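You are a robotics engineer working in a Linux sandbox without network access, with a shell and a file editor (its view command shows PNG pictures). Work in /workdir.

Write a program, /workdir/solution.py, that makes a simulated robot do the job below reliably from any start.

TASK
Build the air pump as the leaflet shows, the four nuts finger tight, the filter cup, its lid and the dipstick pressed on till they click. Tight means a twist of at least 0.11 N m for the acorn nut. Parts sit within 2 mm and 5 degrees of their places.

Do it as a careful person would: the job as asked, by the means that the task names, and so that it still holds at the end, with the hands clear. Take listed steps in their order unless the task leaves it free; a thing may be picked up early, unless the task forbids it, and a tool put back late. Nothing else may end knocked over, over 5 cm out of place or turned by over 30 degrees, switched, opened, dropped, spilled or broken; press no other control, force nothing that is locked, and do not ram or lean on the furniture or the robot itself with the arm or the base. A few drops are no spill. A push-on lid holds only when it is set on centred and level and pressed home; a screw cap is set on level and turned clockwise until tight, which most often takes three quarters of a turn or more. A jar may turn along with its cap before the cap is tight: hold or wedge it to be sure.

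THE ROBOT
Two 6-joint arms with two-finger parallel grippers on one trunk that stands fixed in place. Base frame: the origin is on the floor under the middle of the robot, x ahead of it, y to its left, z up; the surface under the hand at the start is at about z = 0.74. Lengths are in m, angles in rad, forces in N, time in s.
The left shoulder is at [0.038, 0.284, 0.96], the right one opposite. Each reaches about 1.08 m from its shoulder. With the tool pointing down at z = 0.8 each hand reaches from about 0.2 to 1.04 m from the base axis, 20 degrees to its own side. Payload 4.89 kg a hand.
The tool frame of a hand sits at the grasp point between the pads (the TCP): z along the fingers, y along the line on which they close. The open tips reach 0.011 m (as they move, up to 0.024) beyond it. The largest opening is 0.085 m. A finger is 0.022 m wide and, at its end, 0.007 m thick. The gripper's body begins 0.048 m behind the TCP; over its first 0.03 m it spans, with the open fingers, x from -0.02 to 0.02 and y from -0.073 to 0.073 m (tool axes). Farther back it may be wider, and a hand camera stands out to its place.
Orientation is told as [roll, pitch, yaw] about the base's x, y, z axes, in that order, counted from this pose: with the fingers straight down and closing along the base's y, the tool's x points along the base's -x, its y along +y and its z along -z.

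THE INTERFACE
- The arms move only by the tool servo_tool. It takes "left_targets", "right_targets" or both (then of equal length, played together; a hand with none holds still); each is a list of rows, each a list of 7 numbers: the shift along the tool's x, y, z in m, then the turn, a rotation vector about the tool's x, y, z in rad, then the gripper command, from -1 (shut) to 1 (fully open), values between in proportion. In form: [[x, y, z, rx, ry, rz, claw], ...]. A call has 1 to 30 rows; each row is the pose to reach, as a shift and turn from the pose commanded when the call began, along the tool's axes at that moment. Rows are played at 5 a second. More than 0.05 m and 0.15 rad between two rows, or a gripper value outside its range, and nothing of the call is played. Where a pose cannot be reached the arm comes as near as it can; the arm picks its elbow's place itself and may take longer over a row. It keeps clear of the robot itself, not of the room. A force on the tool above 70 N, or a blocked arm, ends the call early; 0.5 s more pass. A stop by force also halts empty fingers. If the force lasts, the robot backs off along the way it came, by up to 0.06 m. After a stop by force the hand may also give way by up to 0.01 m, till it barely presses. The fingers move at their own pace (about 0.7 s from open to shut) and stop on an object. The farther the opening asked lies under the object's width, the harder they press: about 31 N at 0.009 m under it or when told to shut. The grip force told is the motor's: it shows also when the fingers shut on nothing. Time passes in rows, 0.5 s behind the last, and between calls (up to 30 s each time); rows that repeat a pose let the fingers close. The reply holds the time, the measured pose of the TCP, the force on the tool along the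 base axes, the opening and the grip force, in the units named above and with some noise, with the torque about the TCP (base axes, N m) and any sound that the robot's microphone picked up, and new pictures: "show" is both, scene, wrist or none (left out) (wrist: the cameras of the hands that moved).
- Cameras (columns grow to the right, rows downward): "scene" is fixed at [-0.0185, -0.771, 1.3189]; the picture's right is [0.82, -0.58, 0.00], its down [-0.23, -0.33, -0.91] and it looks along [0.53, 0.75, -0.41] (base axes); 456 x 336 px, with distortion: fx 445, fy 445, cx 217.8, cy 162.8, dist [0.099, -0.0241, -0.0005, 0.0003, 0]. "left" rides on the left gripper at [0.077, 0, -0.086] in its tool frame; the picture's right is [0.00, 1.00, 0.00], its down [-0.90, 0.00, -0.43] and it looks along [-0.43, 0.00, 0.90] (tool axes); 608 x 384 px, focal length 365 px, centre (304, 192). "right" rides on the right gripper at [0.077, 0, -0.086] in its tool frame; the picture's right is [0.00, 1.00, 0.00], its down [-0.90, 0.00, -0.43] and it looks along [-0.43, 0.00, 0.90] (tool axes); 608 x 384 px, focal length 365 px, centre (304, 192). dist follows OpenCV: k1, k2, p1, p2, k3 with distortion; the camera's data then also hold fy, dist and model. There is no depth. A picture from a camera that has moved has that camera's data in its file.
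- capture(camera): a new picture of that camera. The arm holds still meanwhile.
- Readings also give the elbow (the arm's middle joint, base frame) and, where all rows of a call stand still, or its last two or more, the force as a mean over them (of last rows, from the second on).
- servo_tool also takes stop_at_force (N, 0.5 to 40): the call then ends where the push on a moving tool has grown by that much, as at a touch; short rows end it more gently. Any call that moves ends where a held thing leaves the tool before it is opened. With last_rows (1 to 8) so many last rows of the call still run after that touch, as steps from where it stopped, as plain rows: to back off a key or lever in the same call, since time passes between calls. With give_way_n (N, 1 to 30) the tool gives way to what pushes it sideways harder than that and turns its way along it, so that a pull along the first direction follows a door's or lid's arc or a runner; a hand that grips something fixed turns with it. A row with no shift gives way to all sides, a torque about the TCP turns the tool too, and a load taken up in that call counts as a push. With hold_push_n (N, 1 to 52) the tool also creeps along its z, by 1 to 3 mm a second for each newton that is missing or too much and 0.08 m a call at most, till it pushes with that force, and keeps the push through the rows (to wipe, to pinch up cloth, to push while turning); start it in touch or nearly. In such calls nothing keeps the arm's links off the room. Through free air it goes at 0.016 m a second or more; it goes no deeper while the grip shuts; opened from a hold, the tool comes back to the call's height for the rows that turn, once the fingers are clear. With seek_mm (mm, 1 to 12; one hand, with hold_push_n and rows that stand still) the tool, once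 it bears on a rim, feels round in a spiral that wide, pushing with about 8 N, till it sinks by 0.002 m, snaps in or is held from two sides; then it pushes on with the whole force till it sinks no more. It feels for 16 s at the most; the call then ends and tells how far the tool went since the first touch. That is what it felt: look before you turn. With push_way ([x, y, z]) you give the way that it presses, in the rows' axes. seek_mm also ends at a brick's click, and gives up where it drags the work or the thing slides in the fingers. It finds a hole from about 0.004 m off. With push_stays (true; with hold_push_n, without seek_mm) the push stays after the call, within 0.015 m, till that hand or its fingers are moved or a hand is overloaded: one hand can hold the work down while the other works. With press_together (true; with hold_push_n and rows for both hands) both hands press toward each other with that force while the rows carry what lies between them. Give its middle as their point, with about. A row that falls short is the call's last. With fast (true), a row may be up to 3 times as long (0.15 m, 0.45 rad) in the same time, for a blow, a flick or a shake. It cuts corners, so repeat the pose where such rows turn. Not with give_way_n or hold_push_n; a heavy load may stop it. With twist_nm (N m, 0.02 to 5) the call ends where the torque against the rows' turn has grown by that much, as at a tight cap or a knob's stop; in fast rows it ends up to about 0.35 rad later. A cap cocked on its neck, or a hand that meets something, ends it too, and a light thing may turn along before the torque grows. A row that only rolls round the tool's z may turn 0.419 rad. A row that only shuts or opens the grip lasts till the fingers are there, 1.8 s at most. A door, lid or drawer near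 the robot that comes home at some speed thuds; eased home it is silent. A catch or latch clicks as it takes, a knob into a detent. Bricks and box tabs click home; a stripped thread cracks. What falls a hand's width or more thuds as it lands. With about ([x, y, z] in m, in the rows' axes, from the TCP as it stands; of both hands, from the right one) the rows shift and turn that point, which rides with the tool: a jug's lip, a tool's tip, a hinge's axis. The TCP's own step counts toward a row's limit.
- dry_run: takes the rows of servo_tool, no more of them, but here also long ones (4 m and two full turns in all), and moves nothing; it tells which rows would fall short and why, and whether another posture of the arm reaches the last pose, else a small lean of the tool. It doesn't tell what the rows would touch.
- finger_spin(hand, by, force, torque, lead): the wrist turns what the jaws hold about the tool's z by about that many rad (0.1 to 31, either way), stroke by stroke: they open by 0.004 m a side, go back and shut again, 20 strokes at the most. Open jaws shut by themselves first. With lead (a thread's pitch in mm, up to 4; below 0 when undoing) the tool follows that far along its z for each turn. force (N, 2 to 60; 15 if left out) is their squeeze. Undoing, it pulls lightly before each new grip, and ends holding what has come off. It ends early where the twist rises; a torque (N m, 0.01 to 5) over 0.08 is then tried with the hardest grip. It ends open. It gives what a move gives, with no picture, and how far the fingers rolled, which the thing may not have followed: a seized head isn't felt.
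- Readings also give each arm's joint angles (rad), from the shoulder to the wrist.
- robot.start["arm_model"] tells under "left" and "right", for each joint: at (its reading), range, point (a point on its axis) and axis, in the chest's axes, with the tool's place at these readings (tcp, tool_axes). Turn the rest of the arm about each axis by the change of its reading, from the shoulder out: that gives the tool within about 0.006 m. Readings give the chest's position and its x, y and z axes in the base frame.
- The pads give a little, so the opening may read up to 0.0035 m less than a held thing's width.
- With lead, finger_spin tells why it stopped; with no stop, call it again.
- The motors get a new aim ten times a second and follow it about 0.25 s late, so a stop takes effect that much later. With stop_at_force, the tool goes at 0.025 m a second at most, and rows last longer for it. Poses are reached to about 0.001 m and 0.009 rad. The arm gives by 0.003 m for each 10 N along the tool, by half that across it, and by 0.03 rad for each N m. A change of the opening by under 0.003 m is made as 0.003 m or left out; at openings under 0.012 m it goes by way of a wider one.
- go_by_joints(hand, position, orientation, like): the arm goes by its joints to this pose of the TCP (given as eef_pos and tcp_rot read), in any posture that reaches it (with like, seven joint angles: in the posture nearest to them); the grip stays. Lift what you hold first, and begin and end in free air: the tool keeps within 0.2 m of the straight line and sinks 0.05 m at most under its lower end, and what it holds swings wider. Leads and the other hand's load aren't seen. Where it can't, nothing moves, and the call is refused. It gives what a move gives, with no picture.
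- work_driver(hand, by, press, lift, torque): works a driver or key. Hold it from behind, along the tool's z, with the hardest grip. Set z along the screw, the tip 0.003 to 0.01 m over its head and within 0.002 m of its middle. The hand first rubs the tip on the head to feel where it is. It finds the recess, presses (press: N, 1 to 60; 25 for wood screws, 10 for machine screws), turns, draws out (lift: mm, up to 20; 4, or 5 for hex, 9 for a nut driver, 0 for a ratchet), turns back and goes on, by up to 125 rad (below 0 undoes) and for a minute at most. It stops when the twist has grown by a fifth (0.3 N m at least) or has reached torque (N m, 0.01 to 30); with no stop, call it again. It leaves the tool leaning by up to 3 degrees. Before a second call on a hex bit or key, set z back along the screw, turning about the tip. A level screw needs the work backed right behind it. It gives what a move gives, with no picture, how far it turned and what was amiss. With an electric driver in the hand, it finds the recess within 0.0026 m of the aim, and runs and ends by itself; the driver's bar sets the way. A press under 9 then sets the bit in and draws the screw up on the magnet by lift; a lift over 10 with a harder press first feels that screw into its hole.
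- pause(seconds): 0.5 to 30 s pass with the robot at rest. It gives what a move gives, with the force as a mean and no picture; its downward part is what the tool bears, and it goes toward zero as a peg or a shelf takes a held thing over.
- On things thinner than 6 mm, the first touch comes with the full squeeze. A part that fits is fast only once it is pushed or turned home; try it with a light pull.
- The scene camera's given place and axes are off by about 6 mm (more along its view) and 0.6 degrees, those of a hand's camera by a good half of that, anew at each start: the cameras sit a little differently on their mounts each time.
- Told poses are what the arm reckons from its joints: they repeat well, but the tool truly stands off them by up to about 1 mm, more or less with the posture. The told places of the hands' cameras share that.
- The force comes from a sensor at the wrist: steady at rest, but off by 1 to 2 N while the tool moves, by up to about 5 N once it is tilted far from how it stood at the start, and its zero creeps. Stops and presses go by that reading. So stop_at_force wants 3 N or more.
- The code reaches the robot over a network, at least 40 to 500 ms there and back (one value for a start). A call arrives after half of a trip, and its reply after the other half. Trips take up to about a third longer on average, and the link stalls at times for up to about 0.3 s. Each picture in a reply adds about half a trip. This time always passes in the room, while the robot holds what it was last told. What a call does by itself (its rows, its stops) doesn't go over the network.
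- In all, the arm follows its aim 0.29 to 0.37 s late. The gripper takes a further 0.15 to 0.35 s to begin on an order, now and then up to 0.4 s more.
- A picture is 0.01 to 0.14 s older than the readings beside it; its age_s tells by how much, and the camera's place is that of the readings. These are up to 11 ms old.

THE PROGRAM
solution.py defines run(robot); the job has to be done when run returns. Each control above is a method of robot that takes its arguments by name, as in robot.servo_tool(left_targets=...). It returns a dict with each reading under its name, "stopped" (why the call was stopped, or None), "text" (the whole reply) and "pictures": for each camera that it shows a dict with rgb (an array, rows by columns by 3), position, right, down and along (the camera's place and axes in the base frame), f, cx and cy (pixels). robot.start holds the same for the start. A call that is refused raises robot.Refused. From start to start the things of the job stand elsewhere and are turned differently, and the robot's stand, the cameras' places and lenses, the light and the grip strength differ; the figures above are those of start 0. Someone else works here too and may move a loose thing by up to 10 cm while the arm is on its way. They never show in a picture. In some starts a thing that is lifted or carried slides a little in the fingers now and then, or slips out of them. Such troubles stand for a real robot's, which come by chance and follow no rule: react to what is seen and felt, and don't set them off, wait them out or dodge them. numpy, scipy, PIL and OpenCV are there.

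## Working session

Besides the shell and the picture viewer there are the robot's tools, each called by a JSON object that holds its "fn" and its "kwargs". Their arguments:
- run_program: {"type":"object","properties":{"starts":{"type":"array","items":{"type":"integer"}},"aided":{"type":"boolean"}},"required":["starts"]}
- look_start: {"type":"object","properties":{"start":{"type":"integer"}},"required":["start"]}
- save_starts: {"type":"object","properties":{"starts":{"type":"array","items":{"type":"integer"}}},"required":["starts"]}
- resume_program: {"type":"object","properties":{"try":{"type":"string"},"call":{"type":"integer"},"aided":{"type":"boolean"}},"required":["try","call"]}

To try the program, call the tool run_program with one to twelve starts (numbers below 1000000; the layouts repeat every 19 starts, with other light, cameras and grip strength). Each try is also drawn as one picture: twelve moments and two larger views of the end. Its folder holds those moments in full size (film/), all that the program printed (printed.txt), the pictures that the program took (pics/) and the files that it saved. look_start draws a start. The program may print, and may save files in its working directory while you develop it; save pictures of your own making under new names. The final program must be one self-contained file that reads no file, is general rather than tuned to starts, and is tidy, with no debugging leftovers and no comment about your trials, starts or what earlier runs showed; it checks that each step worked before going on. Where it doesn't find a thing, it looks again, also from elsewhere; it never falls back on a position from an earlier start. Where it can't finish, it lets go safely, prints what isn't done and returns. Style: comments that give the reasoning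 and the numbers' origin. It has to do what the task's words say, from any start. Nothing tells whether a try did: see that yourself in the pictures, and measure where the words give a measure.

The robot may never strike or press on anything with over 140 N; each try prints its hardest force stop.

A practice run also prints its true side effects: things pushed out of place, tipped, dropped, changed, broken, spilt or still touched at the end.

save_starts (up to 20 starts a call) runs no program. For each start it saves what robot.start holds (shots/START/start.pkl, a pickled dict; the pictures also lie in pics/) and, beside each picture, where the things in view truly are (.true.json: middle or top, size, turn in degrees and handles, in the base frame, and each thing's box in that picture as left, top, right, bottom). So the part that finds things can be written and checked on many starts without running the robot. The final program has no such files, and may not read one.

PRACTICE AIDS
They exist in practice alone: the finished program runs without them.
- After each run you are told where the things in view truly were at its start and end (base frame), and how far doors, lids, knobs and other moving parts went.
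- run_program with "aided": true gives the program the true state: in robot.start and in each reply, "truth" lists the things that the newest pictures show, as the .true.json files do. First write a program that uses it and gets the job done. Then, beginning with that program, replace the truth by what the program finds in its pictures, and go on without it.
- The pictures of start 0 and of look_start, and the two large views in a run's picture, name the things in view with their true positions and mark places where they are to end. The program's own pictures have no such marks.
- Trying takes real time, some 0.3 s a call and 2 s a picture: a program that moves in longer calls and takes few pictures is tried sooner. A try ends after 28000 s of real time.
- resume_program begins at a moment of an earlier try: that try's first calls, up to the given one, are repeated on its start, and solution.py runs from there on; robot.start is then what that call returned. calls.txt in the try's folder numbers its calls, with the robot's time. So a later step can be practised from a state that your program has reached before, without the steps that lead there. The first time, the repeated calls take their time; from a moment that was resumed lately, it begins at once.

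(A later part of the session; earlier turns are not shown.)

```bash
cd /workdir && tail -n +291 src/g_*.py
```

```text
        if (arm.measured @ inverse(self.hold.tool))[2, 3] > goal[2, 3] + 7 * MM and goal is not part.frame:
            raise Mishap(f"the {part.kind.name} does not get down to the bench")
        part.frame = goal
        self.last_seen, self.astray = part.waist, None
        self.bench.loose.append(part)
        self.let_go()

    def recover(self):
        """Frees the hand after a mishap; a part that it still holds is put back where it lay."""
        arm = self.busy
        arm.ease(8)         # the sensor alone may be off by 5 N
        if self.held and not self.still_held():
            self.last_seen, self.held, arm.load = arm.measured[:3, 3], None, None
        else:
            arm.shunned.append(arm.bound_for)
        if not self.held:
            arm.grip(max(arm.opening, arm.gap + 6 * MM))
        arm.move(shifted(arm.aim, 0.04 * UP))
        if self.held:
            self.put_down(self.held.frame)

    # ----- setting in -------------------------------------------------------------------------
    def bring(self, goal):
        """Carries the held part to a tool pose over the pump.

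        It goes low over the bench and rises only beside the pump, so that it has not far to fall
        if it slips on the way.
        """
        def exposure(*ends):
            """The heights over the lowest way, summed over the rows."""
            paths = [arm.path(a, b, solids) for a, b in zip(ends, ends[1:])]
            return np.inf if None in paths else sum(max(0, tool[2, 3] - floor - 0.03) for legs in paths for tool in rows_of(legs))

        arm, solids = self.busy, self.solids()
        hand = arm.hand
        floor = self.bench.height + goal[2, 3] - moved_balls(goal, np.vstack(hand))[:, 2].min()
        feet = []
        for out, side, height in itertools.product((0.085, 0.1, 0.12, 0.15, 0.19), np.arange(0, 360, 22.5) * DEG, (0.035, 0.06)):
            foot = pose((*(goal[:3, 3] + out * heading(side))[:2], floor + height), goal[:3, :3])
            # Farther out, higher up and toward the bench's near edge are each a little worse.
            feet.append((math.dist(foot[:3, 3], arm.aim[:3, 3]) + 2 * out + 2 * height + 0.05 * max(0, -np.cos(side)), foot))
        ways, tried = [(exposure(arm.aim, goal), [goal])], []
        for _, foot in sorted(feet, key=lambda foot: foot[0]) if arm.aim[2, 3] < goal[2, 3] - 0.02 else ():
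            if len(tried) < 7 and all(math.dist(foot[:3, 3], other[:3, 3]) > 0.03 for other in tried) and all(
                    arm.clearance(shifted(foot, up * UP), hand, solids) > 0.01 for up in np.arange(0, goal[2, 3] - foot[2, 3], 0.02)):
                tried.append(foot)
                ways.append((exposure(arm.aim, foot, goal), [foot, goal]))
        for stop in min(ways, key=lambda way: way[0])[1]:
            arm.travel(stop, solids)

    def set_in(self, seat):
        """Brings the held part over its seat and lowers it by feel; tells whether it got all the way."""
        arm = self.busy
        # The part never sits in the fingers quite as planned. The last way is felt, so it may be a little tighter.
        tight = self.bench.solids(slack=1.5 * MM)
        for _ in range(3):
            _, goal = release_pose(arm, self.hold, seat, self.solids(), arm.aim)
            if goal is None:
                _, goal = release_pose(arm, self.hold, seat, tight, arm.aim)
            if goal is None:
                break
            over = pose(seat.raised(seat.entry + 7)[:3, 3], goal[:3, :3])
            self.bring(over @ self.hold.tool)
            self.look_in_hand()
            if best_place(arm, self.hold, goal[None], tight)[1] is None:
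                continue
            arm.settle(over @ self.hold.tool)
            if self.lower(seat, goal):
                return goal[2, 3] < seat.frame[2, 3] + 1.5 * MM
            arm.move(over @ self.hold.tool)
        raise Mishap(f"the {seat.kind.name} does not go onto its seat")

    def lower(self, seat, goal):
        """Feels the held part down to a pose; tells whether it got there."""
        def lacking():
            return (arm.measured @ inverse(self.hold.tool))[2, 3] - goal[2, 3]

        arm = self.busy
        # A nut stops on the start of the thread, and what clicks stops 4 mm over its seat.
        enough = (seat.entry - 1 if seat.kind is NUT else 5.5 if seat.clicks else 1.5) * MM
        for _ in range(3):
            before = lacking()
            arm.feel(-(before + 1.5 * MM) * UP, 5)
            if lacking() < enough or lacking() > before - 1.5 * MM:
                break
        if lacking() > enough and seat.kind is not NUT:
            arm.press(10, seek_mm=3)
            arm.ease()
        if not self.still_held():
            raise Mishap(f"the {seat.kind.name} has slipped out of the fingers")
        return lacking() < enough + (2.5 * MM if seat.kind is NUT else 0)

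    def screw_on(self):
        """Runs the held nut down its stud till the twist is well over the 0.11 N m that count as tight."""
        arm, travelled = self.busy, 0
        self.held, arm.load = None, None
        for _ in range(6):
            # Each call ends with the fingers open.
            arm.note(self.robot.finger_spin(hand=arm.name, by=20, force=20, torque=0.2, lead=PITCH))
            arm.aim, arm.opening, arm.sureness = arm.measured, arm.gap, 0
            travelled += PITCH * arm.reply["fingers rolled"] / (2 * np.pi)
            reason = str(arm.reply["stopped"])
            # The thread takes the nut 7.5 mm down; a twist before that is not yet the washer.
            tight = "torque asked" in reason and travelled > 6
            if tight or "nothing" in reason:
                break
        arm.move(shifted(arm.aim, 0.025 * UP))
        return tight

    def push_home(self):
        """Pushes harder step by step, till there is a click or the fingers slide down the part."""
        arm = self.busy
        clicks, floor = arm.clicks, arm.measured[2, 3] - 8 * MM
        for force in PUSHES:
            arm.press(force)
            if arm.clicks > clicks or arm.measured[2, 3] < floor:
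                break
        arm.ease()

    def tamp(self, part, seat):
        """Presses a part home with the finger tips on its top."""
        kind = seat.kind
        top = kind.shape.bodies[0 if kind is HEAD else -1][:, 2].max() * UP
        holds = [hold_at(top, turn(x=lean * DEG) @ FROM_ABOVE, seat.span, 0, -11 * abs(np.sin(lean * DEG)), 0)
                 for lean in (0, 9, -9, 18, -18, 27, -27)]
        solids = self.solids([part])
        plans = [(*release_pose(arm, hold, seat, solids), arm, hold) for arm in self.arms for hold in holds]
        _, goal, arm, hold = min(plans, key=lambda plan: plan[0] - 0.5 * (plan[2] is self.busy))
        if goal is None:
            return
        self.use(arm)
        arm.opening = hold.width
        over = pose(seat.raised(min(seat.entry, 60) + 10)[:3, 3], goal[:3, :3]) @ hold.tool
        arm.travel(over, self.solids())
        arm.tare()
        arm.feel((goal @ hold.tool)[:3, 3] - over[:3, 3] - 2.5 * MM * UP, 8)
        if seat.clicks:
            self.push_home()
        arm.move(over)

    def seen_on(self, part, seat):
        """Whether pictures show the part on its seat; if so, its pose is set to what they show."""
        kind, views = seat.kind, []
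        for tilt in (30, 15, 30):
            views += self.glance(apply(seat.frame, kind.height * UP), 0.17, tilt=tilt, earlier=views, without=[part])
            if views:
                frame = fit(kind.shape, seat.frame, views, (0.001, 0.001, 0.002, 0.02, 0.02, 0.3 if kind is NUT else 0.01))
                off = inverse(seat.frame) @ frame
                # Heights are seen less surely than places, and a part that hangs on its guides is far higher.
                if (judge(kind, frame, views) > 0.35 and np.hypot(*off[:2, 3]) < 2 * MM and abs(off[2, 3]) < 3 * MM
                        and angle_between(off[:3, 2], UP) < 4 * DEG):
                    part.frame = frame
                    return True
        return False

    def clicks(self):
        return sum(arm.clicks for arm in self.arms)

    def fasten(self, seat):
        """Sets the held part on its seat, screws or pushes it home and lets it go; tells whether a nut got tight."""
        self.last_seen, clicks = seat.frame[:3, 3], self.clicks()
        self.set_in(seat)
        if seat.kind is NUT:
            return self.screw_on()
        if seat.clicks and self.clicks() == clicks:
            self.push_home()
        self.hold.tool = inverse(seat.frame) @ self.busy.aim        # the fingers may have slid down it
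        self.let_go()
        return False

    def confirm(self, seat, clicks):
        """Presses home a part that has not clicked or does not sit, and makes sure in pictures that it is on."""
        part = Part(seat.kind, seat.frame)
        self.bench.built.append(part)
        if seat.clicks and self.clicks() == clicks:
            self.tamp(part, seat)
        if not self.seen_on(part, seat):
            if seat.kind is not NUT:
                self.tamp(part, seat)
            if not self.seen_on(part, seat):
                raise Mishap(f"the {seat.kind.name} is not on its seat")
        self.astray = None
        return part.frame

    def install(self, seat):
        """Gets a part onto a seat, by way of the bench where needed; gives its pose there."""
        self.last_seen, troubled, tight, done, clicks = None, False, False, len(self.bench.built), self.clicks()
        for arm in self.arms:
            arm.shunned.clear()
        for _ in range(30):         # a pinch often needs several tries
            try:
                if troubled:
                    self.recover()
                    troubled = False
                if not (self.astray and self.trace(seat)):
                    stopover = self.fetch(seat)
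                    if stopover is not None:
                        self.put_down(stopover)
                        continue
                    tight = self.fasten(seat)
                frame = self.confirm(seat, clicks)
                if seat.kind is NUT and not tight or seat.clicks and self.clicks() == clicks:
                    raise Failed(f"the {seat.kind.name} is on, but not fast")
                return frame
            except (Mishap, self.robot.Refused) as mishap:
                print(f"Trying again: {mishap}.")
                del self.bench.built[done:]
                troubled = True
        raise Failed(f"the {seat.kind.name} could not be fitted")

    def build(self):
        """The leaflet's steps. Heights are those of the parts' undersides over the bench."""
        def at(x, y, z, base=None):
            middle = self.bench.spot(0, 0) if base is None else base[:3, 3]
            return pose((*middle[:2], self.bench.height), self.bench.pump[:3, :3]) @ pose(np.array([x, y, z]) * MM)

        def stack(kind, z):
            return self.install(Seat(kind, at(0, 0, z), STUD_TOP - z, 44))

        stack(BASE_GASKET, DECK)
        stack(CYLINDER, 86)
        stack(COPPER_GASKET, 146)
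        valve_plate = stack(VALVE_PLATE, 148)
        self.install(Seat(INTAKE_VALVE, at(0, POCKET, 151, valve_plate), 5, 0))
        self.install(Seat(OUTLET_VALVE, at(0, -POCKET, 151, valve_plate), 5, 0))
        stack(HEAD_GASKET, 156)
        head = stack(HEAD, 157.5)
        for x, y in STUDS:
            self.install(Seat(WASHER, at(x, y, 183.5), STUD_TOP - 183.5, 10))
        for x, y in STUDS:
            self.install(Seat(NUT, at(x, y, 185.1), STUD_TOP - 185.1, 0, leans=(0,)))
        cup = self.install(Seat(CUP, at(0, SPIGOT, 183.5, head), 7.5, 28, clicks=True))
        self.install(Seat(ELEMENT, at(0, 0, 192.5, cup), 9.5, 14))
        self.install(Seat(LID, at(0, 0, 193.5, cup), 22, 15, clicks=True))
        self.install(Seat(DIPSTICK, at(TUBE, 0, 15.2), 46, 0, clicks=True, leans=(27, -27, 36, -36, 45, -45)))

    def withdraw(self):
        """Puts down what is still held and takes the hands away."""
        try:
            if self.held:
                self.recover()
            self.use(None)
        except (Failed, Mishap) as trouble:
            print(f"The hands stay where they are: {trouble}.")


def run(robot):
    job = Job(robot)
    try:
        job.survey()
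        job.build()
        print("The pump is built.")
    except (Failed, Mishap, robot.Refused) as trouble:
        built = [part.kind for part in job.bench.built] if job.bench else []
        print(f"Stopped: {trouble}.")
        print("Not fitted: " + ", ".join(kind.name for kind in KINDS if built.count(kind) < kind.count) + ".")
    job.withdraw()
```

```bash
cd /workdir && cat dev/log.py dev/off.py dev/build.py | cut -c1-200; cat dev/plan.py | cut -c1-200
```

```text
# ---- development harness ----
import pickle, time, traceback, gzip
_log=open('log.txt','w',buffering=1); _J=[None]; _pics=[]; _truth={}
np.set_printoptions(precision=1,suppress=True,linewidth=200)
def _t():
    j=_J[0]; return max(a.reply['time_s'] for a in j.arms) if j else 0
def L(*a): print('%7.1f'%_t(),*a,file=_log)
def _loc(p):
    b=_J[0].bench; return b.local(p) if b else np.array(p)*1000
def _fr(f):
    if f is None: return 'None'
    return '%s yaw%.0f tilt%.1f'%(_loc(f[:3,3]),bearing(f[:3,0])/DEG,angle_between(f[:3,2],UP)/DEG)
def _tl(f): return '%s side%.0f lean%.0f'%(_loc(f[:3,3]),bearing(f[:3,0])/DEG,angle_between(f[:3,2],-UP)/DEG)
def _true(kind,frame,reply=None):
    T=[t for t in (reply or _J[0].busy.reply).get('truth') or [] if kind.name in t['name']]
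    if not T: return 'truth -'
    T=[t for t in T if np.linalg.norm(frame[:3,3]-t['centre'])<.12] or T
    c=apply(frame,(kind.shape.corners.min(0)+kind.shape.corners.max(0))/2)
    t=min(T,key=lambda t:np.linalg.norm(c-t['centre'])); return 'err%s tilt%s'%((c-t['centre'])*1000,t['tilt'])
def _wrap(owner,name,after=None,before=None):
    f=owner[name] if isinstance(owner,dict) else getattr(owner,name)
    def g(*a,**k):
        if before: before(*a,**k)
        t=time.process_time()
        try: r=f(*a,**k)
        except Exception as e:
            L('  !',name,type(e).__name__,e); raise
        if after:
            s=after(r,*a,**k)
            if s is not None: L(name,s,'[%.1fs]'%(time.process_time()-t) if time.process_time()-t>1 else '')
        return r
    if isinstance(owner,dict): owner[name]=g
    else: setattr(owner,name,g)
def _note(r,arm,reply):
    if (reply.get('stopped') and 'changed by' not in str(reply['stopped'])) or reply.get('heard') or 'fingers rolled' in reply:
        return '%s stopped=%s heard=%s rolled=%s at %s gap %.1f'%(arm.name,reply.get('stopped'),reply.get('heard'),reply.get('fingers rolled'),_loc(arm.measured[:3,3]),arm.gap*1000)
_wrap(Arm,'note',_note)
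def _play(r,arm,poses,**o):
    if 'hold_push_n' in o:
        said=[l for l in arm.reply['text'].split('\n') if not l.startswith(('left_','right_','chest','time_s','truth'))]
        return '%s F%s at %s %s'%({k:v for k,v in o.items() if k!='push_way'},np.array(arm.reading('ft_force')),_loc(arm.measured[:3,3]),' | '.join(said)[:300])
_wrap(Arm,'play',_play)
def _pic(v,arm):
    import inspect
    tag=([f.function for f in inspect.stack(0) if f.function in ('look_in_hand','take','seen_on','search','trace','fetch','find','survey','find_pump')]+['other'])[0]
    j=_J[0]; v.number=len(_pics); p=dict(arm.reply['pictures'][arm.name])
    _pics.append(dict(tag=tag,hand=arm.name,pic=p,position=arm.measured[:3,3],gap=arm.gap,mount=arm.mount,truth=arm.reply.get('truth'),t=_t(),seat=getattr(j,'_seat',None),
        held=None if not j.held else (j.held.kind.name,j.hold.tool,j.hold.rough),pump=j.bench.pump if j.bench else None))
_wrap(Arm,'picture',_pic)
_wrap(Arm,'feel',lambda r,arm,s,f,**k:'%s by %.1f -> %s F%s'%(r,np.linalg.norm(s)*1000,_loc(arm.measured[:3,3]),np.array(arm.reading('ft_force'))))
_wrap(Arm,'grip',lambda r,arm,o:'ask %.1f gap %.1f force %.0f'%(o*1000,arm.gap*1000,arm.reading('gripper_force')))
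_wrap(Arm,'settle',lambda r,arm,g,**k:'left %s'%((g[:3,3]-arm.measured[:3,3])*1000))
_wrap(Arm,'ease',lambda r,arm:'F%s at %s'%(np.array(arm.reading('ft_force'))-arm.unloaded,_loc(arm.measured[:3,3])))
_wrap(Job,'find_pump',lambda r,j:_fr(r))
def _dump(j):
    b=j.bench
    return dict(pump=b.pump,fittings=b.fittings,loose=[(p.kind.name,p.frame,p.score) for p in b.loose],built=[(p.kind.name,p.frame) for p in b.built],
                arms=[dict(mount=a.mount,offset=a.offset,aim=a.aim,opening=a.opening) for a in j.arms],busy=j.busy and j.busy.name)
def _survey(r,j):
    pickle.dump(dict(_dump(j),start={k:v for k,v in j.robot.start.items() if k!='pictures'}),open('bench.pkl','wb'))
    return 'pump %s yaw %.2f offsets %s found %d missing %s weak %s'%(j.bench.pump[:3,3]*1000,bearing(j.bench.pump[:3,0])/DEG,[a.offset*1000 for a in j.arms],len(j.bench.loose),
        [k.name for k in KINDS if sum(p.kind is k for p in j.bench.loose)<k.count],[(p.kind.name,round(p.score,2)) for p in j.bench.loose if p.score<.6])
_wrap(Job,'survey',_survey)
def _begin(j,seat):
    j._seat=(seat.kind.name,seat.frame); L('=====',seat.kind.name,'calls',_calls[0]); _states.append(dict(_dump(j),call=_calls[0],name=seat.kind.name)); pickle.dump(_states,open('states.pkl','wb'))
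    if seat.kind.name==STOP_AT: raise Failed('stop')
_states=[]; _calls=[0]
_wrap(Job,'install',None,_begin)
def _choose(r,j,parts,seat):
    t,p,s=r
    if not t: return 'NONE '+_fr(p.frame)
    return '%s %s straight=%s cost %.1f open %.0f pick %s place %s'%(t.arm.name,'rough'*t.hold.rough+'pinch'*t.hold.pinch,s,t.cost,t.opening*1000,_tl(p.frame@t.hold.tool),_tl(t.goal@t.hold.tool))
_wrap(Job,'choose',_choose)
_wrap(Job,'update',lambda r,j,p,v:'#%d %s score %.2f %s'%(v[-1].number,_fr(p.frame),p.score,_true(p.kind,p.frame)))
def _inf(r,kind,frame,view):
    d=inverse(view.tool)@r@inverse(inverse(view.tool)@frame); w=kind.waist*MM*UP
    return '#%d moved(tool) %s rot %s support %.2f (was %.2f) %s'%(view.number,(apply(r,w)-apply(frame,w))@view.tool[:3,:3]*1000,rotation_vector(d[:3,:3])/DEG,view.support(kind.shape,r),view.support(k
_wrap(globals(),'in_fingers',_inf)
_wrap(Job,'lower',lambda r,j,seat,goal:'%s lacking %.1f goal over seat %.1f'%(r,((j.busy.measured@inverse(j.hold.tool))[2,3]-goal[2,3])*1000,(goal[2,3]-seat.frame[2,3])*1000))
_wrap(Job,'screw_on',lambda r,j:str(r))
_wrap(Job,'tamp',lambda r,j,p,seat:'done')
_wrap(Job,'put_down',lambda r,j,g:_fr(j.bench.loose[-1].frame))
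_wrap(Job,'bring',lambda r,j,g:'at '+_tl(g)); _wrap(Job,'trace',lambda r,j,seat:str(r),lambda j,seat:L('trace from',_loc(j.last_seen))); _wrap(Job,'confirm',lambda r,j,s,c:None)
def _rec(r,b,views,kinds,known=(),levels=None):
    if known is b.loose and r: return '#%s '%[getattr(v,'number',0) for v in views]+'; '.join('%s %s %.2f %s'%(p.kind.name,_fr(p.frame),p.score,_true(p.kind,p.frame)) for p in r)
_wrap(Bench,'recognise',_rec)
_wrap(Job,'find',lambda r,j,k:None); _wrap(Job,'recover',lambda r,j:'ok')
_wrap(Job,'seen_on',lambda r,j,p,seat:'#%d %s seat:%s'%(len(_pics)-1,r and 'off %s tilt %.1f'%((p.frame[:3,3]-seat.frame[:3,3])*1000,angle_between(p.frame[:3,2],UP)/DEG),_true(seat.kind,seat.frame)))
_init=Job.__init__
def _init2(self,robot): _init(self,robot); _J[0]=self
Job.__init__=_init2
class _Counted:
    def __init__(s,r): s._r=r
    def __getattr__(s,n):
        f=getattr(s._r,n)
        if n in ('servo_tool','finger_spin','pause','capture','go_by_joints'):
            def g(*a,**k): _calls[0]+=1; return f(*a,**k)
            return g
        return f
_run=run
STOP_AT=None
def run(robot):
    try: _run(_Counted(robot))
    except Exception: L(traceback.format_exc()); print(traceback.format_exc()[-600:])
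    L('end, cpu %.0f calls %d pics %d'%(time.process_time(),_calls[0],len(_pics)))
    pickle.dump(_pics,open('pics.pkl','wb'))
"""offline access to the pictures of a logged run"""
from env import *
K={k.name:k for k in KINDS}
def run_of(name):
    d='/workdir/runs/%s/'%name; D=pickle.load(open(d+'bench.pkl','rb')); b=Bench(D['pump']); b.fittings=D['fittings']; b.board,b.strip=(shifted(f[0],-4.5*MM*UP) for f in D['fittings'][:2]); b.loose=[P
    P=pickle.load(open(d+'pics.pkl','rb')); b.D=D
    class Views:
        def __len__(s): return len(P)
        def __getitem__(s,n):
            p=P[n]; a=D['arms'][p['hand']=='right']; early=p['tag'] in('survey','find_pump') and np.abs(p['mount']-a['mount']).max()>1e-9
            v=HandView(p['pic'],p['position']+(a['offset'] if early else 0),p['gap'],a['mount']).mask_fingers(); v.p=p; v.raw=p['pic']['rgb']; v.number=n; return v
    return b,P,Views()
def truth_of(p,kind): return [t for t in p['truth'] or [] if kind.name in t['name']]
def save(rows,name='a'): cv2.imwrite('/workdir/v/%s.png'%name,np.clip(rows,0,255).astype(np.uint8)[...,::-1])
def grid(ims,cols):
    ims=list(ims)
    while len(ims)%cols: ims.append(ims[0]*0)
    return np.vstack([np.hstack(ims[i:i+cols]) for i in range(0,len(ims),cols)])
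import glob,sys
def source(extra=()):
    parts=[open(p).read().strip('\n') for p in sorted(glob.glob('/workdir/src/*.py'))+list(extra)]
    return '\n\n\n'.join(parts)+'\n'
if __name__=='__main__':
    open('/workdir/solution.py','w').write(source(['/workdir/dev/'+a+'.py' for a in sys.argv[1:]]))
"""kinematic dry run of the whole job on a saved bench"""
from env import *
import types
def load(path):
    D=pickle.load(open(path,'rb')); robot=types.SimpleNamespace(start=D['start'],Refused=KeyError)
    j=Job(robot); j.bench=Bench(D['pump']); j.bench.fittings=D['fittings']; K={k.name:k for k in KINDS}
    j.bench.board,j.bench.strip=(shifted(f[0],-4.5*MM*UP) for f in D['fittings'][:2])
    j.bench.loose=[Part(K[n],f,s) for n,f,s in D['loose']]
    for a,d in zip(j.arms,D['arms']): a.mount,a.aim,a.opening=d['mount'],d['aim'],d['opening']
    for a in j.arms: a.aim=pose((0.35,0.7*a.side,1.12),tool_axes(np.pi))
    j.busy=[a for a in j.arms if a.name==D['busy']][0]; return j
J=[None]; TIME=[0]
def play(self,poses,**o):
    self.aim=poses[-1]; TIME[0]+=.2*len(poses)+.9
    assert all(self.joints(p) is not None for p in poses), 'unreachable'
    return False
Arm.play=play; Arm.measured=property(lambda s:getattr(s,'aim',np.eye(4))); Arm.gap=property(lambda s:getattr(s,'fake',.085))
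def grip(s,o): s.fake=o+.01 if o<s.opening else o; s.opening=min(o,OPEN)
Arm.grip=grip; Arm.force=lambda s:np.zeros(3)
Arm.picture=lambda s:types.SimpleNamespace(mask_fingers=lambda:None,eye=(s.aim@s.mount)[:3,3])
Job.update=lambda *a:None; Job.look_in_hand=lambda s:None
def seen_on(s,part,seat):
    assert s.glance(apply(seat.frame,seat.kind.height*UP),0.17,tilt=30,without=[part]); return True
Job.seen_on=seen_on
def lower(s,seat,goal): s.busy.play([goal@s.hold.tool]); s.busy.clicks+=1; return True
Job.lower=lower
def screw_on(s): s.held=s.busy.load=None; s.busy.opening=.022; s.busy.move(shifted(s.busy.aim,.025*UP)); return True
Job.screw_on=screw_on
def feel(s,shift,f,**k): s.play([shifted(s.aim,shift*(0.55 if abs(shift[2]+.02)<1e-9 else 1))]); return False
Arm.feel=feel; Arm.press=lambda s,f,**k:None
_c=Job.choose; N=[0]
def choose(s,parts,seat):
    t0=time.time(); r=t,p,st=_c(s,parts,seat); N[0]+=1
    tl=lambda f:'side%4.0f lean%3.0f'%(bearing(f[:3,0])/DEG,angle_between(f[:3,2],-UP)/DEG)
    if not t: print('  NONE',p.kind.name,s.bench.local(p.waist).round())
    elif N[0]%2==0 and (VERBOSE or t.cost>(4.5 if st else 7.5)): print('  %-15s %s %-5s %s cost %.1f open %2.0f %s pick %s %s place %s %s %.1fs'%(p.kind.name,'seat ' if st else 'bench',t.arm.name,'rou
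    return r
Job.choose=choose
def find(s,kind):
    p=[p for p in s.bench.loose if p.kind is kind]
    if not p: raise Failed('missing '+kind.name)
    return p
Job.find=find
_tr=Arm.travel
def travel(s,goal,solids):
    try: _tr(s,goal,solids)
    except Mishap:
        hand=gripper_balls(s.opening)+([] if s.load is None else [s.load]); print('  NOWAY',s.name,s.aim[:3,3],goal[:3,3],s.joints(s.aim),s.joints(goal))
        if VERBOSE:
            for t in (s.aim,goal): print('   ',[round(solids.clearance(moved_balls(t,g))/MM,1) for g in hand],s.clearance(t,[],solids)/MM,'up',[round(s.clearance(shifted(t,h*UP),hand,solids)/MM,1) for
        raise
Arm.travel=travel
_br=Job.bring
def bring(s,goal):
    rows=[]; arm=s.busy; p0=Arm.play; a0=arm.aim
    def pl(a,poses,**o): rows.extend(poses); return p0(a,poses,**o)
    Arm.play=pl; t0=time.time()
    try: _br(s,goal)
    finally: Arm.play=p0
    z=np.array([s.bench.local(apply(r@inverse(s.hold.tool),s.held.kind.shape.corners))[:,2].min() for r in rows]); HIGH.append((len(z),(z>90).sum()))
    if VERBOSE: print('      bring %d rows, %d high, z'%(len(z),(z>90).sum()),z.round().astype(int).tolist()[::2],'%.1fs'%(time.time()-t0))
Job.bring=bring; HIGH=[]
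VERBOSE='-v' in sys.argv
def one(path):
    import io,contextlib
    out=io.StringIO()
    with contextlib.redirect_stdout(out):
        j=load(glob.glob('/workdir/runs/%s/bench2.pkl'%path)[0]); t=time.time(); print(path,j.bench.pump[:2,3]); TIME[0]=N[0]=0
        try: j.build(); j.withdraw()
        except Failed as e: print('  FAILED',e)
        print('  cpu %.0f sim %.0f transfers %d rows/high %s'%(time.time()-t,TIME[0],N[0]//2,np.sum(HIGH,0))); HIGH.clear()
if __name__=='__main__':
    from multiprocessing import Pool
    paths=[a for a in sys.argv[1:] if a!='-v']
    if paths==['all']: paths=list({int(p.split('start')[1].split('/')[0])%19:p.split('/')[3] for p in sorted(glob.glob('/workdir/runs/*/bench2.pkl'))}.values())
    with Pool(2) as p:
        for o in p.imap(one,paths): print(o,end='',flush=True)
```

```bash
cd /workdir && cat src/c_*.py | cut -c1-200; cat dev/t35.py
```

```text
# ---------------------------------------------------------------------------------------------
# Seeing. Things are measured by fitting the edges of their shapes to the edges in pictures.
# ---------------------------------------------------------------------------------------------
def ring(diameter, z, x=0.0, y=0.0, corners=24):
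    """A level circle, or a regular polygon; in mm like all outlines."""
    angles = np.arange(corners) * 2 * np.pi / corners
    return np.c_[x + diameter / 2 * np.cos(angles), y + diameter / 2 * np.sin(angles), np.full(corners, z)]


def slab(width, length, rounding, z, x=0.0, y=0.0):
    """A level rectangle with rounded corners."""
    points = []
    for quarter, (right, ahead) in enumerate([(1, 1), (-1, 1), (-1, -1), (1, -1)]):
        for angle in (quarter + np.linspace(0, 1, 4)) * np.pi / 2:
            points.append((x + right * (width / 2 - rounding) + rounding * np.cos(angle),
                           y + ahead * (length / 2 - rounding) + rounding * np.sin(angle), z))
    return np.array(points)


def prism(outline, top):
    return np.vstack([outline, np.c_[outline[:, :2], np.full(len(outline), top)]])


def lathe(*steps, x=0.0, y=0.0):
    """A round body from pairs of diameter and height."""
    return np.vstack([ring(diameter, z, x, y) for diameter, z in steps])


class Shape:
    """Convex bodies, whose outlines show, and rims drawn on them.

    `holes` are rims that have another colour inside; `screens` are bodies that only hide.
    """

    def __init__(self, bodies, rims=(), holes=(), screens=()):
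        self.bodies = [np.array(body, float) * MM for body in bodies]
        self.holes = [np.array(hole, float) * MM for hole in holes]
        self.rims = [np.array(rim, float) * MM for rim in rims] + self.holes
        self.planes = [np.unique(ConvexHull(body).equations.round(6), axis=0)
                       for body in self.bodies + [np.array(body, float) * MM for body in screens]]
        self.corners = np.vstack(self.bodies + self.rims)

    def hides(self, eye, points, margin=0.25 * MM):
        """Which points lie behind or in a body that is shrunk by `margin`; all in the shape's frame."""
        hidden = np.zeros(len(points), bool)
        for planes in self.planes:
            start = points @ planes[:, :3].T + planes[:, 3] + margin
            rate = planes[:, :3] @ eye + planes[:, 3] + margin - start
            crossing = -start / np.where(np.abs(rate) < 1e-9, 1e-9, rate)
            enter = np.where(rate < -1e-9, crossing, 0).max(1, initial=0)
            leave = np.where(rate > -1e-9, crossing, 1).min(1, initial=1)
            hidden |= enter < leave
        return hidden

    def edges(self, view, frame, spacing=2.0):
        """Points on the edges that face the camera, `spacing` pixels apart, and their directions."""
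        loops = list(self.rims)
        for body in self.bodies:
            pixels = view.pixels(apply(frame, body)).astype(np.float32)
            loops.append(body[cv2.convexHull(pixels, returnPoints=False)[:, 0]])
        points, directions = [], []
        for loop in loops:
            loop = np.vstack([loop, loop[:1]])
            run = np.r_[0, np.cumsum(np.linalg.norm(np.diff(view.pixels(apply(frame, loop)), axis=0), axis=1))]
            count = int(np.clip(run[-1] / spacing, 6, 300))
            place = np.interp((np.arange(count) + 0.5) / count * run[-1], run, np.arange(len(loop)))
            side = np.minimum(place.astype(int), len(loop) - 2)
            directions.append(loop[side + 1] - loop[side])
            points.append(loop[side] + (place - side)[:, None] * directions[-1])
        points, directions = np.vstack(points), unit(np.vstack(directions))
        shown = ~self.hides(apply(inverse(frame), view.eye), points)
        return apply(frame, points[shown]), directions[shown] @ frame[:3, :3].T


def sample(image, pixels):
    """The image's values at fractional pixels, an array of any shape that ends in (column, row)."""
    grid = pixels.astype(np.float32).reshape(len(pixels), -1, 2)
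    values = cv2.remap(image, grid, None, cv2.INTER_LINEAR, borderMode=cv2.BORDER_CONSTANT)
    return values.reshape(pixels.shape[:-1] + image.shape[2:])


# Ranges of hue (degrees, -60 to 300), saturation and brightness, with the bench top as grey 1.
PAINTS = {
    "green": ((130, 175), (0.2, 1), (0.3, 9)),
    "red": ((-12, 7), (0.4, 1), (0.15, 9)),
    "orange": ((6, 18), (0.5, 1), (0.4, 9)),
    "copper": ((15, 36), (0.45, 1), (0.3, 9)),          # the board's wood has its hue, but is paler
    "wood": ((14, 32), (0.25, 0.52), (0.3, 9)),
    "brass": ((30, 65), (0.32, 1), (0.15, 9)),          # also the yellow of element and dipstick
    "blue": ((195, 240), (0.33, 1), (0.2, 9)),
    "pump blue": ((203, 230), (0.25, 0.7), (0.2, 1.2)),
    "black": ((-60, 300), (0, 0.35), (0, 0.6)),
    "dark grey": ((-60, 300), (0, 0.25), (0.2, 0.62)),
    "glint": ((-60, 300), (0, 0.5), (1.5, 9)),          # a shiny face that mirrors the lamp
    "metal": ((-60, 300), (0, 0.27), (0.52, 9)),
    "steel": ((-60, 300), (0, 0.3), (0.1, 9)),          # polished, so as dark as what it mirrors
}


class View:
    """A picture with its camera's pose. `rgb` is balanced so that the bench top is a grey of 128."""

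    def __init__(self, rgb, camera, focal, centre, free):
        self.rgb, self.camera, self.focal, self.centre, self.free = rgb, camera, focal, centre, free
        self.slope = [cv2.Scharr(rgb, cv2.CV_32F, dx, 1 - dx, scale=1 / 32) for dx in (1, 0)]
        # Most of a picture is plain, so the median slope is the grain; an edge has to stand out of it.
        slopes = np.linalg.norm(self.slope[0][::3, ::3], axis=2)[free[::3, ::3] > 0]
        self.faint = 2.0 + 2 * float(np.median(np.append(slopes, 1)))

    @property
    def eye(self):
        return self.camera[:3, 3]

    def paints(self):
        """For each pixel, one bit for each of the paints that it may be."""
        hsv = cv2.cvtColor(self.rgb / 128, cv2.COLOR_RGB2HSV)
        hsv[..., 0] = (hsv[..., 0] + 60) % 360 - 60
        return sum((cv2.inRange(hsv, *np.array(ranges, float).T) > 0).astype(np.uint16) << bit
                   for bit, ranges in enumerate(PAINTS.values()))

    def paint(self, name, cut=lambda image: image):
        """1 where the picture, or a cut of it, has this colour; else 0."""
        return (cut(self.paints) >> list(PAINTS).index(name) & 1) * cut(self.free)

    def outline(self, shape, frame, corner=(0, 0), size=None):
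        """The shape drawn into a window of the picture: 1 in its holes, 2 on the rest of it."""
        drawing = np.zeros(self.free.shape if size is None else size[::-1], np.uint8)
        for value, loops in ((2, shape.bodies), (1, shape.holes)):
            for loop in loops:
                sixteenths = np.clip((self.pixels(apply(frame, loop)) - corner) * 16, -5e4, 5e4).astype(np.int32)
                cv2.fillConvexPoly(drawing, cv2.convexHull(sixteenths), value, shift=4)
        return drawing

    def window(self, shape, frame, paint):
        """The shape's drawing with 8 pixels round it, and the free, painted and glinting pixels there."""
        pixels = np.clip(self.pixels(apply(frame, shape.corners)), -200, 800)
        corner = np.floor(pixels.min(0)).astype(int) - 8
        size = tuple(map(int, np.ceil(pixels.max(0)) + 8 - corner))
        cut = functools.partial(cv2.warpAffine, M=np.c_[np.eye(2), -corner], dsize=size, flags=cv2.INTER_NEAREST)
        return self.outline(shape, frame, corner, size), cut(self.free), self.paint(paint, cut), self.paint("glint", cut)

    def colouring(self, shape, frame, paint):
        """The paint's share inside a shape and in a margin round it."""
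        drawing, free, painted, glint = self.window(shape, frame, paint)
        inside = cv2.erode(drawing, np.ones((3, 3))) == 2
        near, wide = (cv2.dilate(drawing, np.ones((width, width))) > 0 for width in (5, 13))
        # Glints may be of any colour, so they count little against the paint.
        counted = (free - 0.8 * glint * (1 - painted))[inside].sum()
        return painted[inside].sum() / max(counted, 1), painted[wide & ~near].sum() / max((wide & ~near).sum(), 1)

    def centred(self, shape, frame, paint):
        """The pose shifted level, so that the shape lies on the middle of its patch of paint."""
        for _ in range(2):
            drawing, free, painted, glint = self.window(shape, frame, paint)
            patch = np.argwhere((painted > 0) & (cv2.dilate(drawing, np.ones((7, 7))) > 0) | (glint * drawing > 0))
            drawn = np.argwhere(drawing * free == 2)
            if len(patch) and len(drawn):
                pixel = self.pixels(frame[:3, 3]) + (patch.mean(0) - drawn.mean(0))[::-1]
                frame = pose(self.on_level(pixel, frame[2, 3]), frame[:3, :3])
        return frame

    def pixels(self, points):
        local = (np.asarray(points) - self.eye) @ self.camera[:3, :3]
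        return self.centre + self.focal * local[..., :2] / np.maximum(local[..., 2:], 0.005)

    def on_level(self, pixels, height):
        """Where the rays through these pixels meet a level plane."""
        flat = (np.asarray(pixels, float) - self.centre) / self.focal
        rays = np.concatenate([flat, np.ones(flat.shape[:-1] + (1,))], -1) @ self.camera[:3, :3].T
        return self.eye + rays * (height - self.eye[2]) / np.minimum(rays[..., 2:], -0.05)

    def match(self, shape, frame, spread):
        """Pairs the shape's edges with the picture's, searching about twice `spread` pixels each way.

        Gives the points; how many pixels each moves across its edge per m; how many pixels off
        the picture's edge lies; and how distinct that edge is, from 0 to 1.
        """
        points, directions = shape.edges(self, frame)
        pixels = self.pixels(points)
        shown = sample(self.free, pixels) > 0.5 if len(points) else np.zeros(0, bool)
        points, directions, pixels = points[shown], directions[shown], pixels[shown]
        if not len(points):
            return points, points, np.zeros(0), np.zeros(0)
        along = unit(self.pixels(points + 0.1 * MM * directions) - pixels)
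        normal = along[:, ::-1] * (1, -1)
        reach = int(2 * spread + 2)
        offsets = np.arange(-reach, reach + 1)
        grid = pixels[:, None] + offsets[:, None] * normal[:, None]
        dx, dy = (sample(slope, grid) for slope in self.slope)
        power = ((dx * normal[:, 0, None, None] + dy * normal[:, 1, None, None]) ** 2).sum(2)
        # An edge that runs another way than the shape's counts for less.
        strength = np.sqrt(power) * power / ((dx ** 2 + dy ** 2).sum(2) + 1e-6)
        before, here, after = strength[:, :-2], strength[:, 1:-1], strength[:, 2:]
        peak = offsets[1:-1] + np.clip(0.5 * (after - before) / np.maximum(2 * here - before - after, 1e-6), -0.5, 0.5)
        distinct = np.where((here >= before) & (here >= after), here ** 2 / (here ** 2 + self.faint ** 2), 0)
        distinct *= sample(self.free, grid)[:, 1:-1]
        best = np.argmax(distinct * here ** 0.3 * np.exp(-0.5 * (peak / spread) ** 2), 1)
        index = np.arange(len(points)), best
        depth = (points - self.eye) @ self.camera[:3, 2]
        local = np.c_[normal * self.focal, -((pixels - self.centre) * normal).sum(1)] / depth[:, None]
        return points, local @ self.camera[:3, :3].T, peak[index], distinct[index]

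    def support(self, shape, frame):
        """The share of the shape's edges that the picture shows within a pixel."""
        _, _, off, distinct = self.match(shape, frame, 1.0)
        return float((distinct * np.exp(-0.5 * off ** 2)).sum() / max(len(off), 1))

    def scan(self, shape, frame):
        """How well the shape's edges agree with the picture's when its origin is put at each pixel.

        The outline is only slid, not drawn anew, so this serves for shifts that are small, or level
        in a view from straight above.
        """
        points, directions = shape.edges(self, frame, 1.5)
        pixels = self.pixels(points)
        along = unit(self.pixels(points + 0.1 * MM * directions) - pixels) @ (1, 1j)
        spots = np.rint(pixels - self.pixels(frame[:3, 3])).astype(int)
        low, high = np.minimum(spots.min(0), 0), np.maximum(spots.max(0), 0)
        stencil = np.zeros((high - low + 1)[::-1], complex)
        np.add.at(stencil, tuple((spots - low).T[::-1]), -along ** 2 / len(spots))
        return sum(cv2.filter2D(field, -1, part.astype(np.float32), anchor=tuple(map(int, -low)),
                                borderType=cv2.BORDER_CONSTANT)
                   for field, part in zip(self.grain, (stencil.real, stencil.imag)))

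    def grain(self):
        """The edges' directions as cosine and sine of twice their angle, so that the sign drops out."""
        dx, dy = self.slope
        scale = self.free / ((dx ** 2 + dy ** 2).sum(2) + 2 * self.faint ** 2)
        return [cv2.GaussianBlur(part * scale, (0, 0), 0.8) for part in ((dx ** 2 - dy ** 2).sum(2), 2 * (dx * dy).sum(2))]

    def slide(self, shape, frame, reach):
        """The pose shifted across the picture, by up to `reach` pixels, to where its edges agree best."""
        scores = self.scan(shape, frame)
        shifts = np.dstack(np.indices(scores.shape)[::-1]) - self.pixels(frame[:3, 3])
        near = np.linalg.norm(shifts, axis=2) <= reach
        if not near.any():
            return frame
        depth = (frame[:3, 3] - self.eye) @ self.camera[:3, 2]
        return shifted(frame, self.camera[:3, :2] @ shifts[near][scores[near].argmax()] * depth / self.focal)


class HandView(View):
    """A hand camera's picture, with the tool pose and the opening at which it was taken."""

    def __init__(self, picture, position, gap, mount):
        # The camera's axes are told more steadily than the tool's angles, so they give the turn.
        left, _, right = np.linalg.svd(np.c_[picture["right"], picture["down"], picture["along"]])
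        self.tool, self.gap = pose(position, left @ right @ CAMERA_MOUNT[:3, :3].T), gap
        rgb = cv2.GaussianBlur(picture["rgb"].astype(np.float32), (0, 0), 0.7)
        logs = np.log(rgb[::4, ::4].reshape(-1, 3) + 4)
        grey = (np.ptp(logs, axis=1) < 0.3) & (logs.mean(1) > np.log(60))
        if grey.any():
            rgb *= 128 / np.exp(np.median(logs[grey], 0))
        free = np.pad(np.ones(np.subtract(rgb.shape[:2], 6), np.float32), 3)
        centre = np.array([picture["cx"], picture["cy"]]) - 0.5          # pixels count from their middles
        super().__init__(rgb, self.tool @ mount, picture["f"], centre, free)

    def mask_fingers(self):
        drawing = self.outline(finger_shape(self.gap, whole=True), self.tool)
        self.free = self.free * (cv2.dilate(drawing, np.ones((5, 5))) == 0)
        return self


def finger_shape(gap, whole=False):
    """The two pads in the tool frame; `whole` adds what carries them."""
    def box(x, y, z):
        return np.array(list(itertools.product(x, y, z)), float)

    tip = [(side * (7.6 + 3 * np.cos(angle)), -3.6 + 3 * np.sin(angle))
           for side in (1, -1) for angle in np.linspace(0, np.pi / 2, 4)]
    bodies = [np.array([(x, y, z) for x, z in tip + [(10.6, -37.2), (-10.6, -37.2)] for y in (0.15, 7.25)])]
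    if whole:
        bodies += [box((-11, 11), (0, 7.5), (-38, 0)), box((-8, 8), (7, 14), (-45, -7)),
                   np.vstack([box((-14, 14), (3, 22), (-60, -35)), box((-14, 14), (3, 45), (-60, -48))])]
    side_face = box((10.6,), (2.1, 7.25), (-37.2, -3.6))[[0, 1, 3, 2]]
    place = np.array([0, gap / 2, tip_reach(gap)]) / MM
    return Shape(*([(loop + place) * (1, side, 1) for loop in loops for side in (1, -1)]
                   for loops in (bodies, [side_face])))


FAR = 100.0         # from this high there is no perspective to speak of


def overhead(views, low, high, height, pitch):
    """The views pieced together as one from far above, true for what lies at this height."""
    x, y = np.arange(low[0], high[0], pitch), np.arange(high[1], low[1], -pitch)[:, None]
    size = len(x), len(y)
    rgb, source, nearest = np.zeros((len(y), len(x), 3), np.float32), np.zeros(size[::-1], np.uint8), np.full(size[::-1], 9.0)
    for number, view in enumerate(views, 1):
        # Takes a pixel of the new view to its spot, seen from the camera, and on to the camera's pixel.
        spots = np.array([(pitch, 0, low[0]), (0, -pitch, high[1]), (0, 0, height)]) - np.outer(view.eye, (0, 0, 1))
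        lens = np.array([(view.focal, 0, view.centre[0]), (0, view.focal, view.centre[1]), (0, 0, 1)])
        warp = functools.partial(cv2.warpPerspective, M=lens @ view.camera[:3, :3].T @ spots, dsize=size,
                                 flags=cv2.INTER_LINEAR | cv2.WARP_INVERSE_MAP)
        # Each spot is taken from the view that sees it most nearly from above.
        slant = np.hypot(x - view.eye[0], y - view.eye[1]) / (view.eye[2] - height)
        ahead = (x - view.eye[0]) * view.camera[0, 2] + (y - view.eye[1]) * view.camera[1, 2] + spots[2, 2] * view.camera[2, 2] > 0
        take = (warp(view.free) > 0.99) & ahead & (slant < nearest)
        rgb[take], source[take], nearest[take] = warp(view.rgb)[take], number, slant[take]
    seams = cv2.morphologyEx(source, cv2.MORPH_GRADIENT, np.ones((3, 3))) > 0
    return View(rgb, pose((low[0], high[1], height + FAR), UPSIDE_DOWN), FAR / pitch, np.zeros(2),
                ((source > 0) & ~seams).astype(np.float32))


def peaks(scores, least, apart, most):
    """The pixels of a score map's highest local maxima."""
    rows, columns = np.nonzero((scores > least) & (scores >= cv2.dilate(scores, np.ones((apart, apart)))))
    found = []
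    for index in np.argsort(-scores[rows, columns]):
        pixel = np.array([columns[index], rows[index]])
        if all(np.abs(pixel - other).max() > apart / 2 for other in found):
            found.append(pixel)
            if len(found) == most:
                break
    return found


def twist_rows(points, slopes, pivot):
    """How the edges move in the picture per shift and per turn about `pivot`."""
    return np.c_[slopes, np.cross(points - pivot, slopes)]


def weigh(off, distinct, spread):
    """Edges that lie far off are likely other edges, and count for little."""
    return distinct / (1 + (off / (0.7 * spread)) ** 2) ** 2


def fit(shape, frame, views, play, spreads=(3, 2, 1.5, 1, 1), axes=UPRIGHT):
    """Moves a pose till the shape's edges lie on the pictures' edges.

    `play` tells by how much it may be off, along and about the three `axes`; 0 holds it.
    """
    freedom, moved = np.kron(np.eye(2), axes) * play, np.zeros(6)
    for spread in spreads:
        normal, pull = np.eye(6), -moved
        for view in views:
            points, slopes, off, distinct = view.match(shape, frame, spread)
            rows = twist_rows(points, slopes, frame[:3, 3]) @ freedom
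            weighted = rows.T * weigh(off, distinct, spread)
            normal, pull = normal + weighted @ rows, pull + weighted @ off
        step = np.linalg.solve(normal, pull)
        moved += step
        step = freedom @ step
        frame = pose(frame[:3, 3] + step[:3], turn(*step[3:]) @ frame[:3, :3])
    return frame


def rough_mount(views):
    """The camera's place on the hand to about 1 mm, from where the open fingers show."""
    # The fingers stay where they are from view to view, while the edges behind them fade in the mean.
    first = views[0]
    view = View(np.mean([each.rgb for each in views], 0), np.eye(4), first.focal, first.centre, first.free)
    fingers, tries = finger_shape(first.gap), []
    for depth in np.arange(-18, 19, 2) * MM:
        tool = view.slide(fingers, view.slide(fingers, pose((0, 0, depth)) @ inverse(CAMERA_MOUNT), 60), 15)
        tries.append(fit(fingers, tool, [view], (0.003, 0.003, 0.003, 0, 0, 0.005), (4, 3, 2, 1.5, 1)))
    return inverse(max(tries, key=lambda tool: view.support(fingers, tool)))


def calibrate(shape, frame, views):
    """Fits an upright thing's pose and the camera's mount together, to the thing and the fingers."""
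    play = np.array([0.01, 0.01, 0.01, 0, 0, 0.05, 0.004, 0.004, 0.004, 0.008, 0.008, 0.008])
    moved, fingers, mount = np.zeros(12), finger_shape(views[0].gap), rough_mount(views)
    for number, spread in enumerate((1.5, 1.5, 2, 1.5, 1, 1, 1)):
        normal, pull = np.eye(12), -moved
        for view in views:
            view.camera = view.tool @ mount
            for seen, at, loose in ((shape, frame, 1), (fingers, view.tool, 0)):
                # At first the outline may lie nearer to wrong edges than to its own, so these are
                # picked where it suits each view alone.
                suited = at
                if number < 2 and loose:
                    suited = fit(seen, view.slide(seen, at, 25), [view], (0.005,) * 3 + (0.01,) * 3)
                points, slopes, off, distinct = view.match(seen, suited, spread)
                drawn = apply(at @ inverse(suited), points)
                camera_rows = -twist_rows(drawn, slopes, view.eye) @ np.kron(np.eye(2), view.camera[:3, :3])
                rows = np.c_[loose * twist_rows(drawn, slopes, frame[:3, 3]), camera_rows] * play
                weighted = rows.T * weigh(off, distinct, spread)
                normal, pull = normal + weighted @ rows, pull + weighted @ (off + ((points - drawn) * slopes).sum(1))
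        step = np.linalg.solve(normal, pull)
        moved += step
        step *= play
        frame = pose(frame[:3, 3] + step[:3], turn(*step[3:6]) @ frame[:3, :3])
        mount = mount @ pose(step[6:9], turn(*step[9:]))
    for view in views:
        view.camera = view.tool @ mount
    return frame, mount
"""survey offline on logged runs, against truth"""
from off import *
import sys
def err(b,part,T):
    k=part.kind; c=apply(part.frame,(k.shape.corners.min(0)+k.shape.corners.max(0))/2)
    T=[t for t in T if k.name in t['name']]
    if not T: return None
    t=min(T,key=lambda t:np.linalg.norm(c-t['centre'])); return (c-t['centre'])/MM,angle_between(part.frame[:3,2],UP)/DEG,t['tilt']
def one(r):
    b,P,V=run_of(r); n=[i for i,p in enumerate(P) if p['tag']=='survey']; vs=[V[i] for i in n]; T=[t for i in n for t in P[i]['truth'] or []]
    old=b.loose; b.loose=[]; t=time.process_time(); b.measure_fittings(vs); F=b.recognise(vs,KINDS); out='%s %.0fs found %d (was %d) missing %s\n'%(r,time.process_time()-t,len(F),len(old),[k.name for k in KINDS if sum(p.kind is k for p in F)<k.count])
    for p in F:
        e=err(b,p,T); z=5 if p.kind is HEAD or p.kind is DIPSTICK else 1.6
        if e and (np.hypot(*e[0][:2])>(2.5 if p.kind not in(HEAD,NUT,DIPSTICK) else 9) or abs(e[0][2])>z or abs(e[1]-e[2])>3 or p.score<.55): out+='   %s %s err %s tilt %.0f/%d score %.2f\n'%(p.kind.name,b.local(p.waist).round(),*e,p.score)
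    D=b.D; D['fittings']=b.fittings; D['loose']=[(p.kind.name,p.frame,p.score) for p in F]; pickle.dump(D,open('/workdir/runs/%s/bench2.pkl'%r,'wb'))
    return out
if __name__=='__main__':
    from multiprocessing import Pool
    R=sys.argv[1:] or list({int(p.split('start')[1].split('/')[0])%19:p.split('/')[3] for p in sorted(glob.glob('/workdir/runs/*/pics.pkl'))}.values())
    with Pool(2) as p:
        for o in p.imap(one,R): print(o,end='',flush=True)
```

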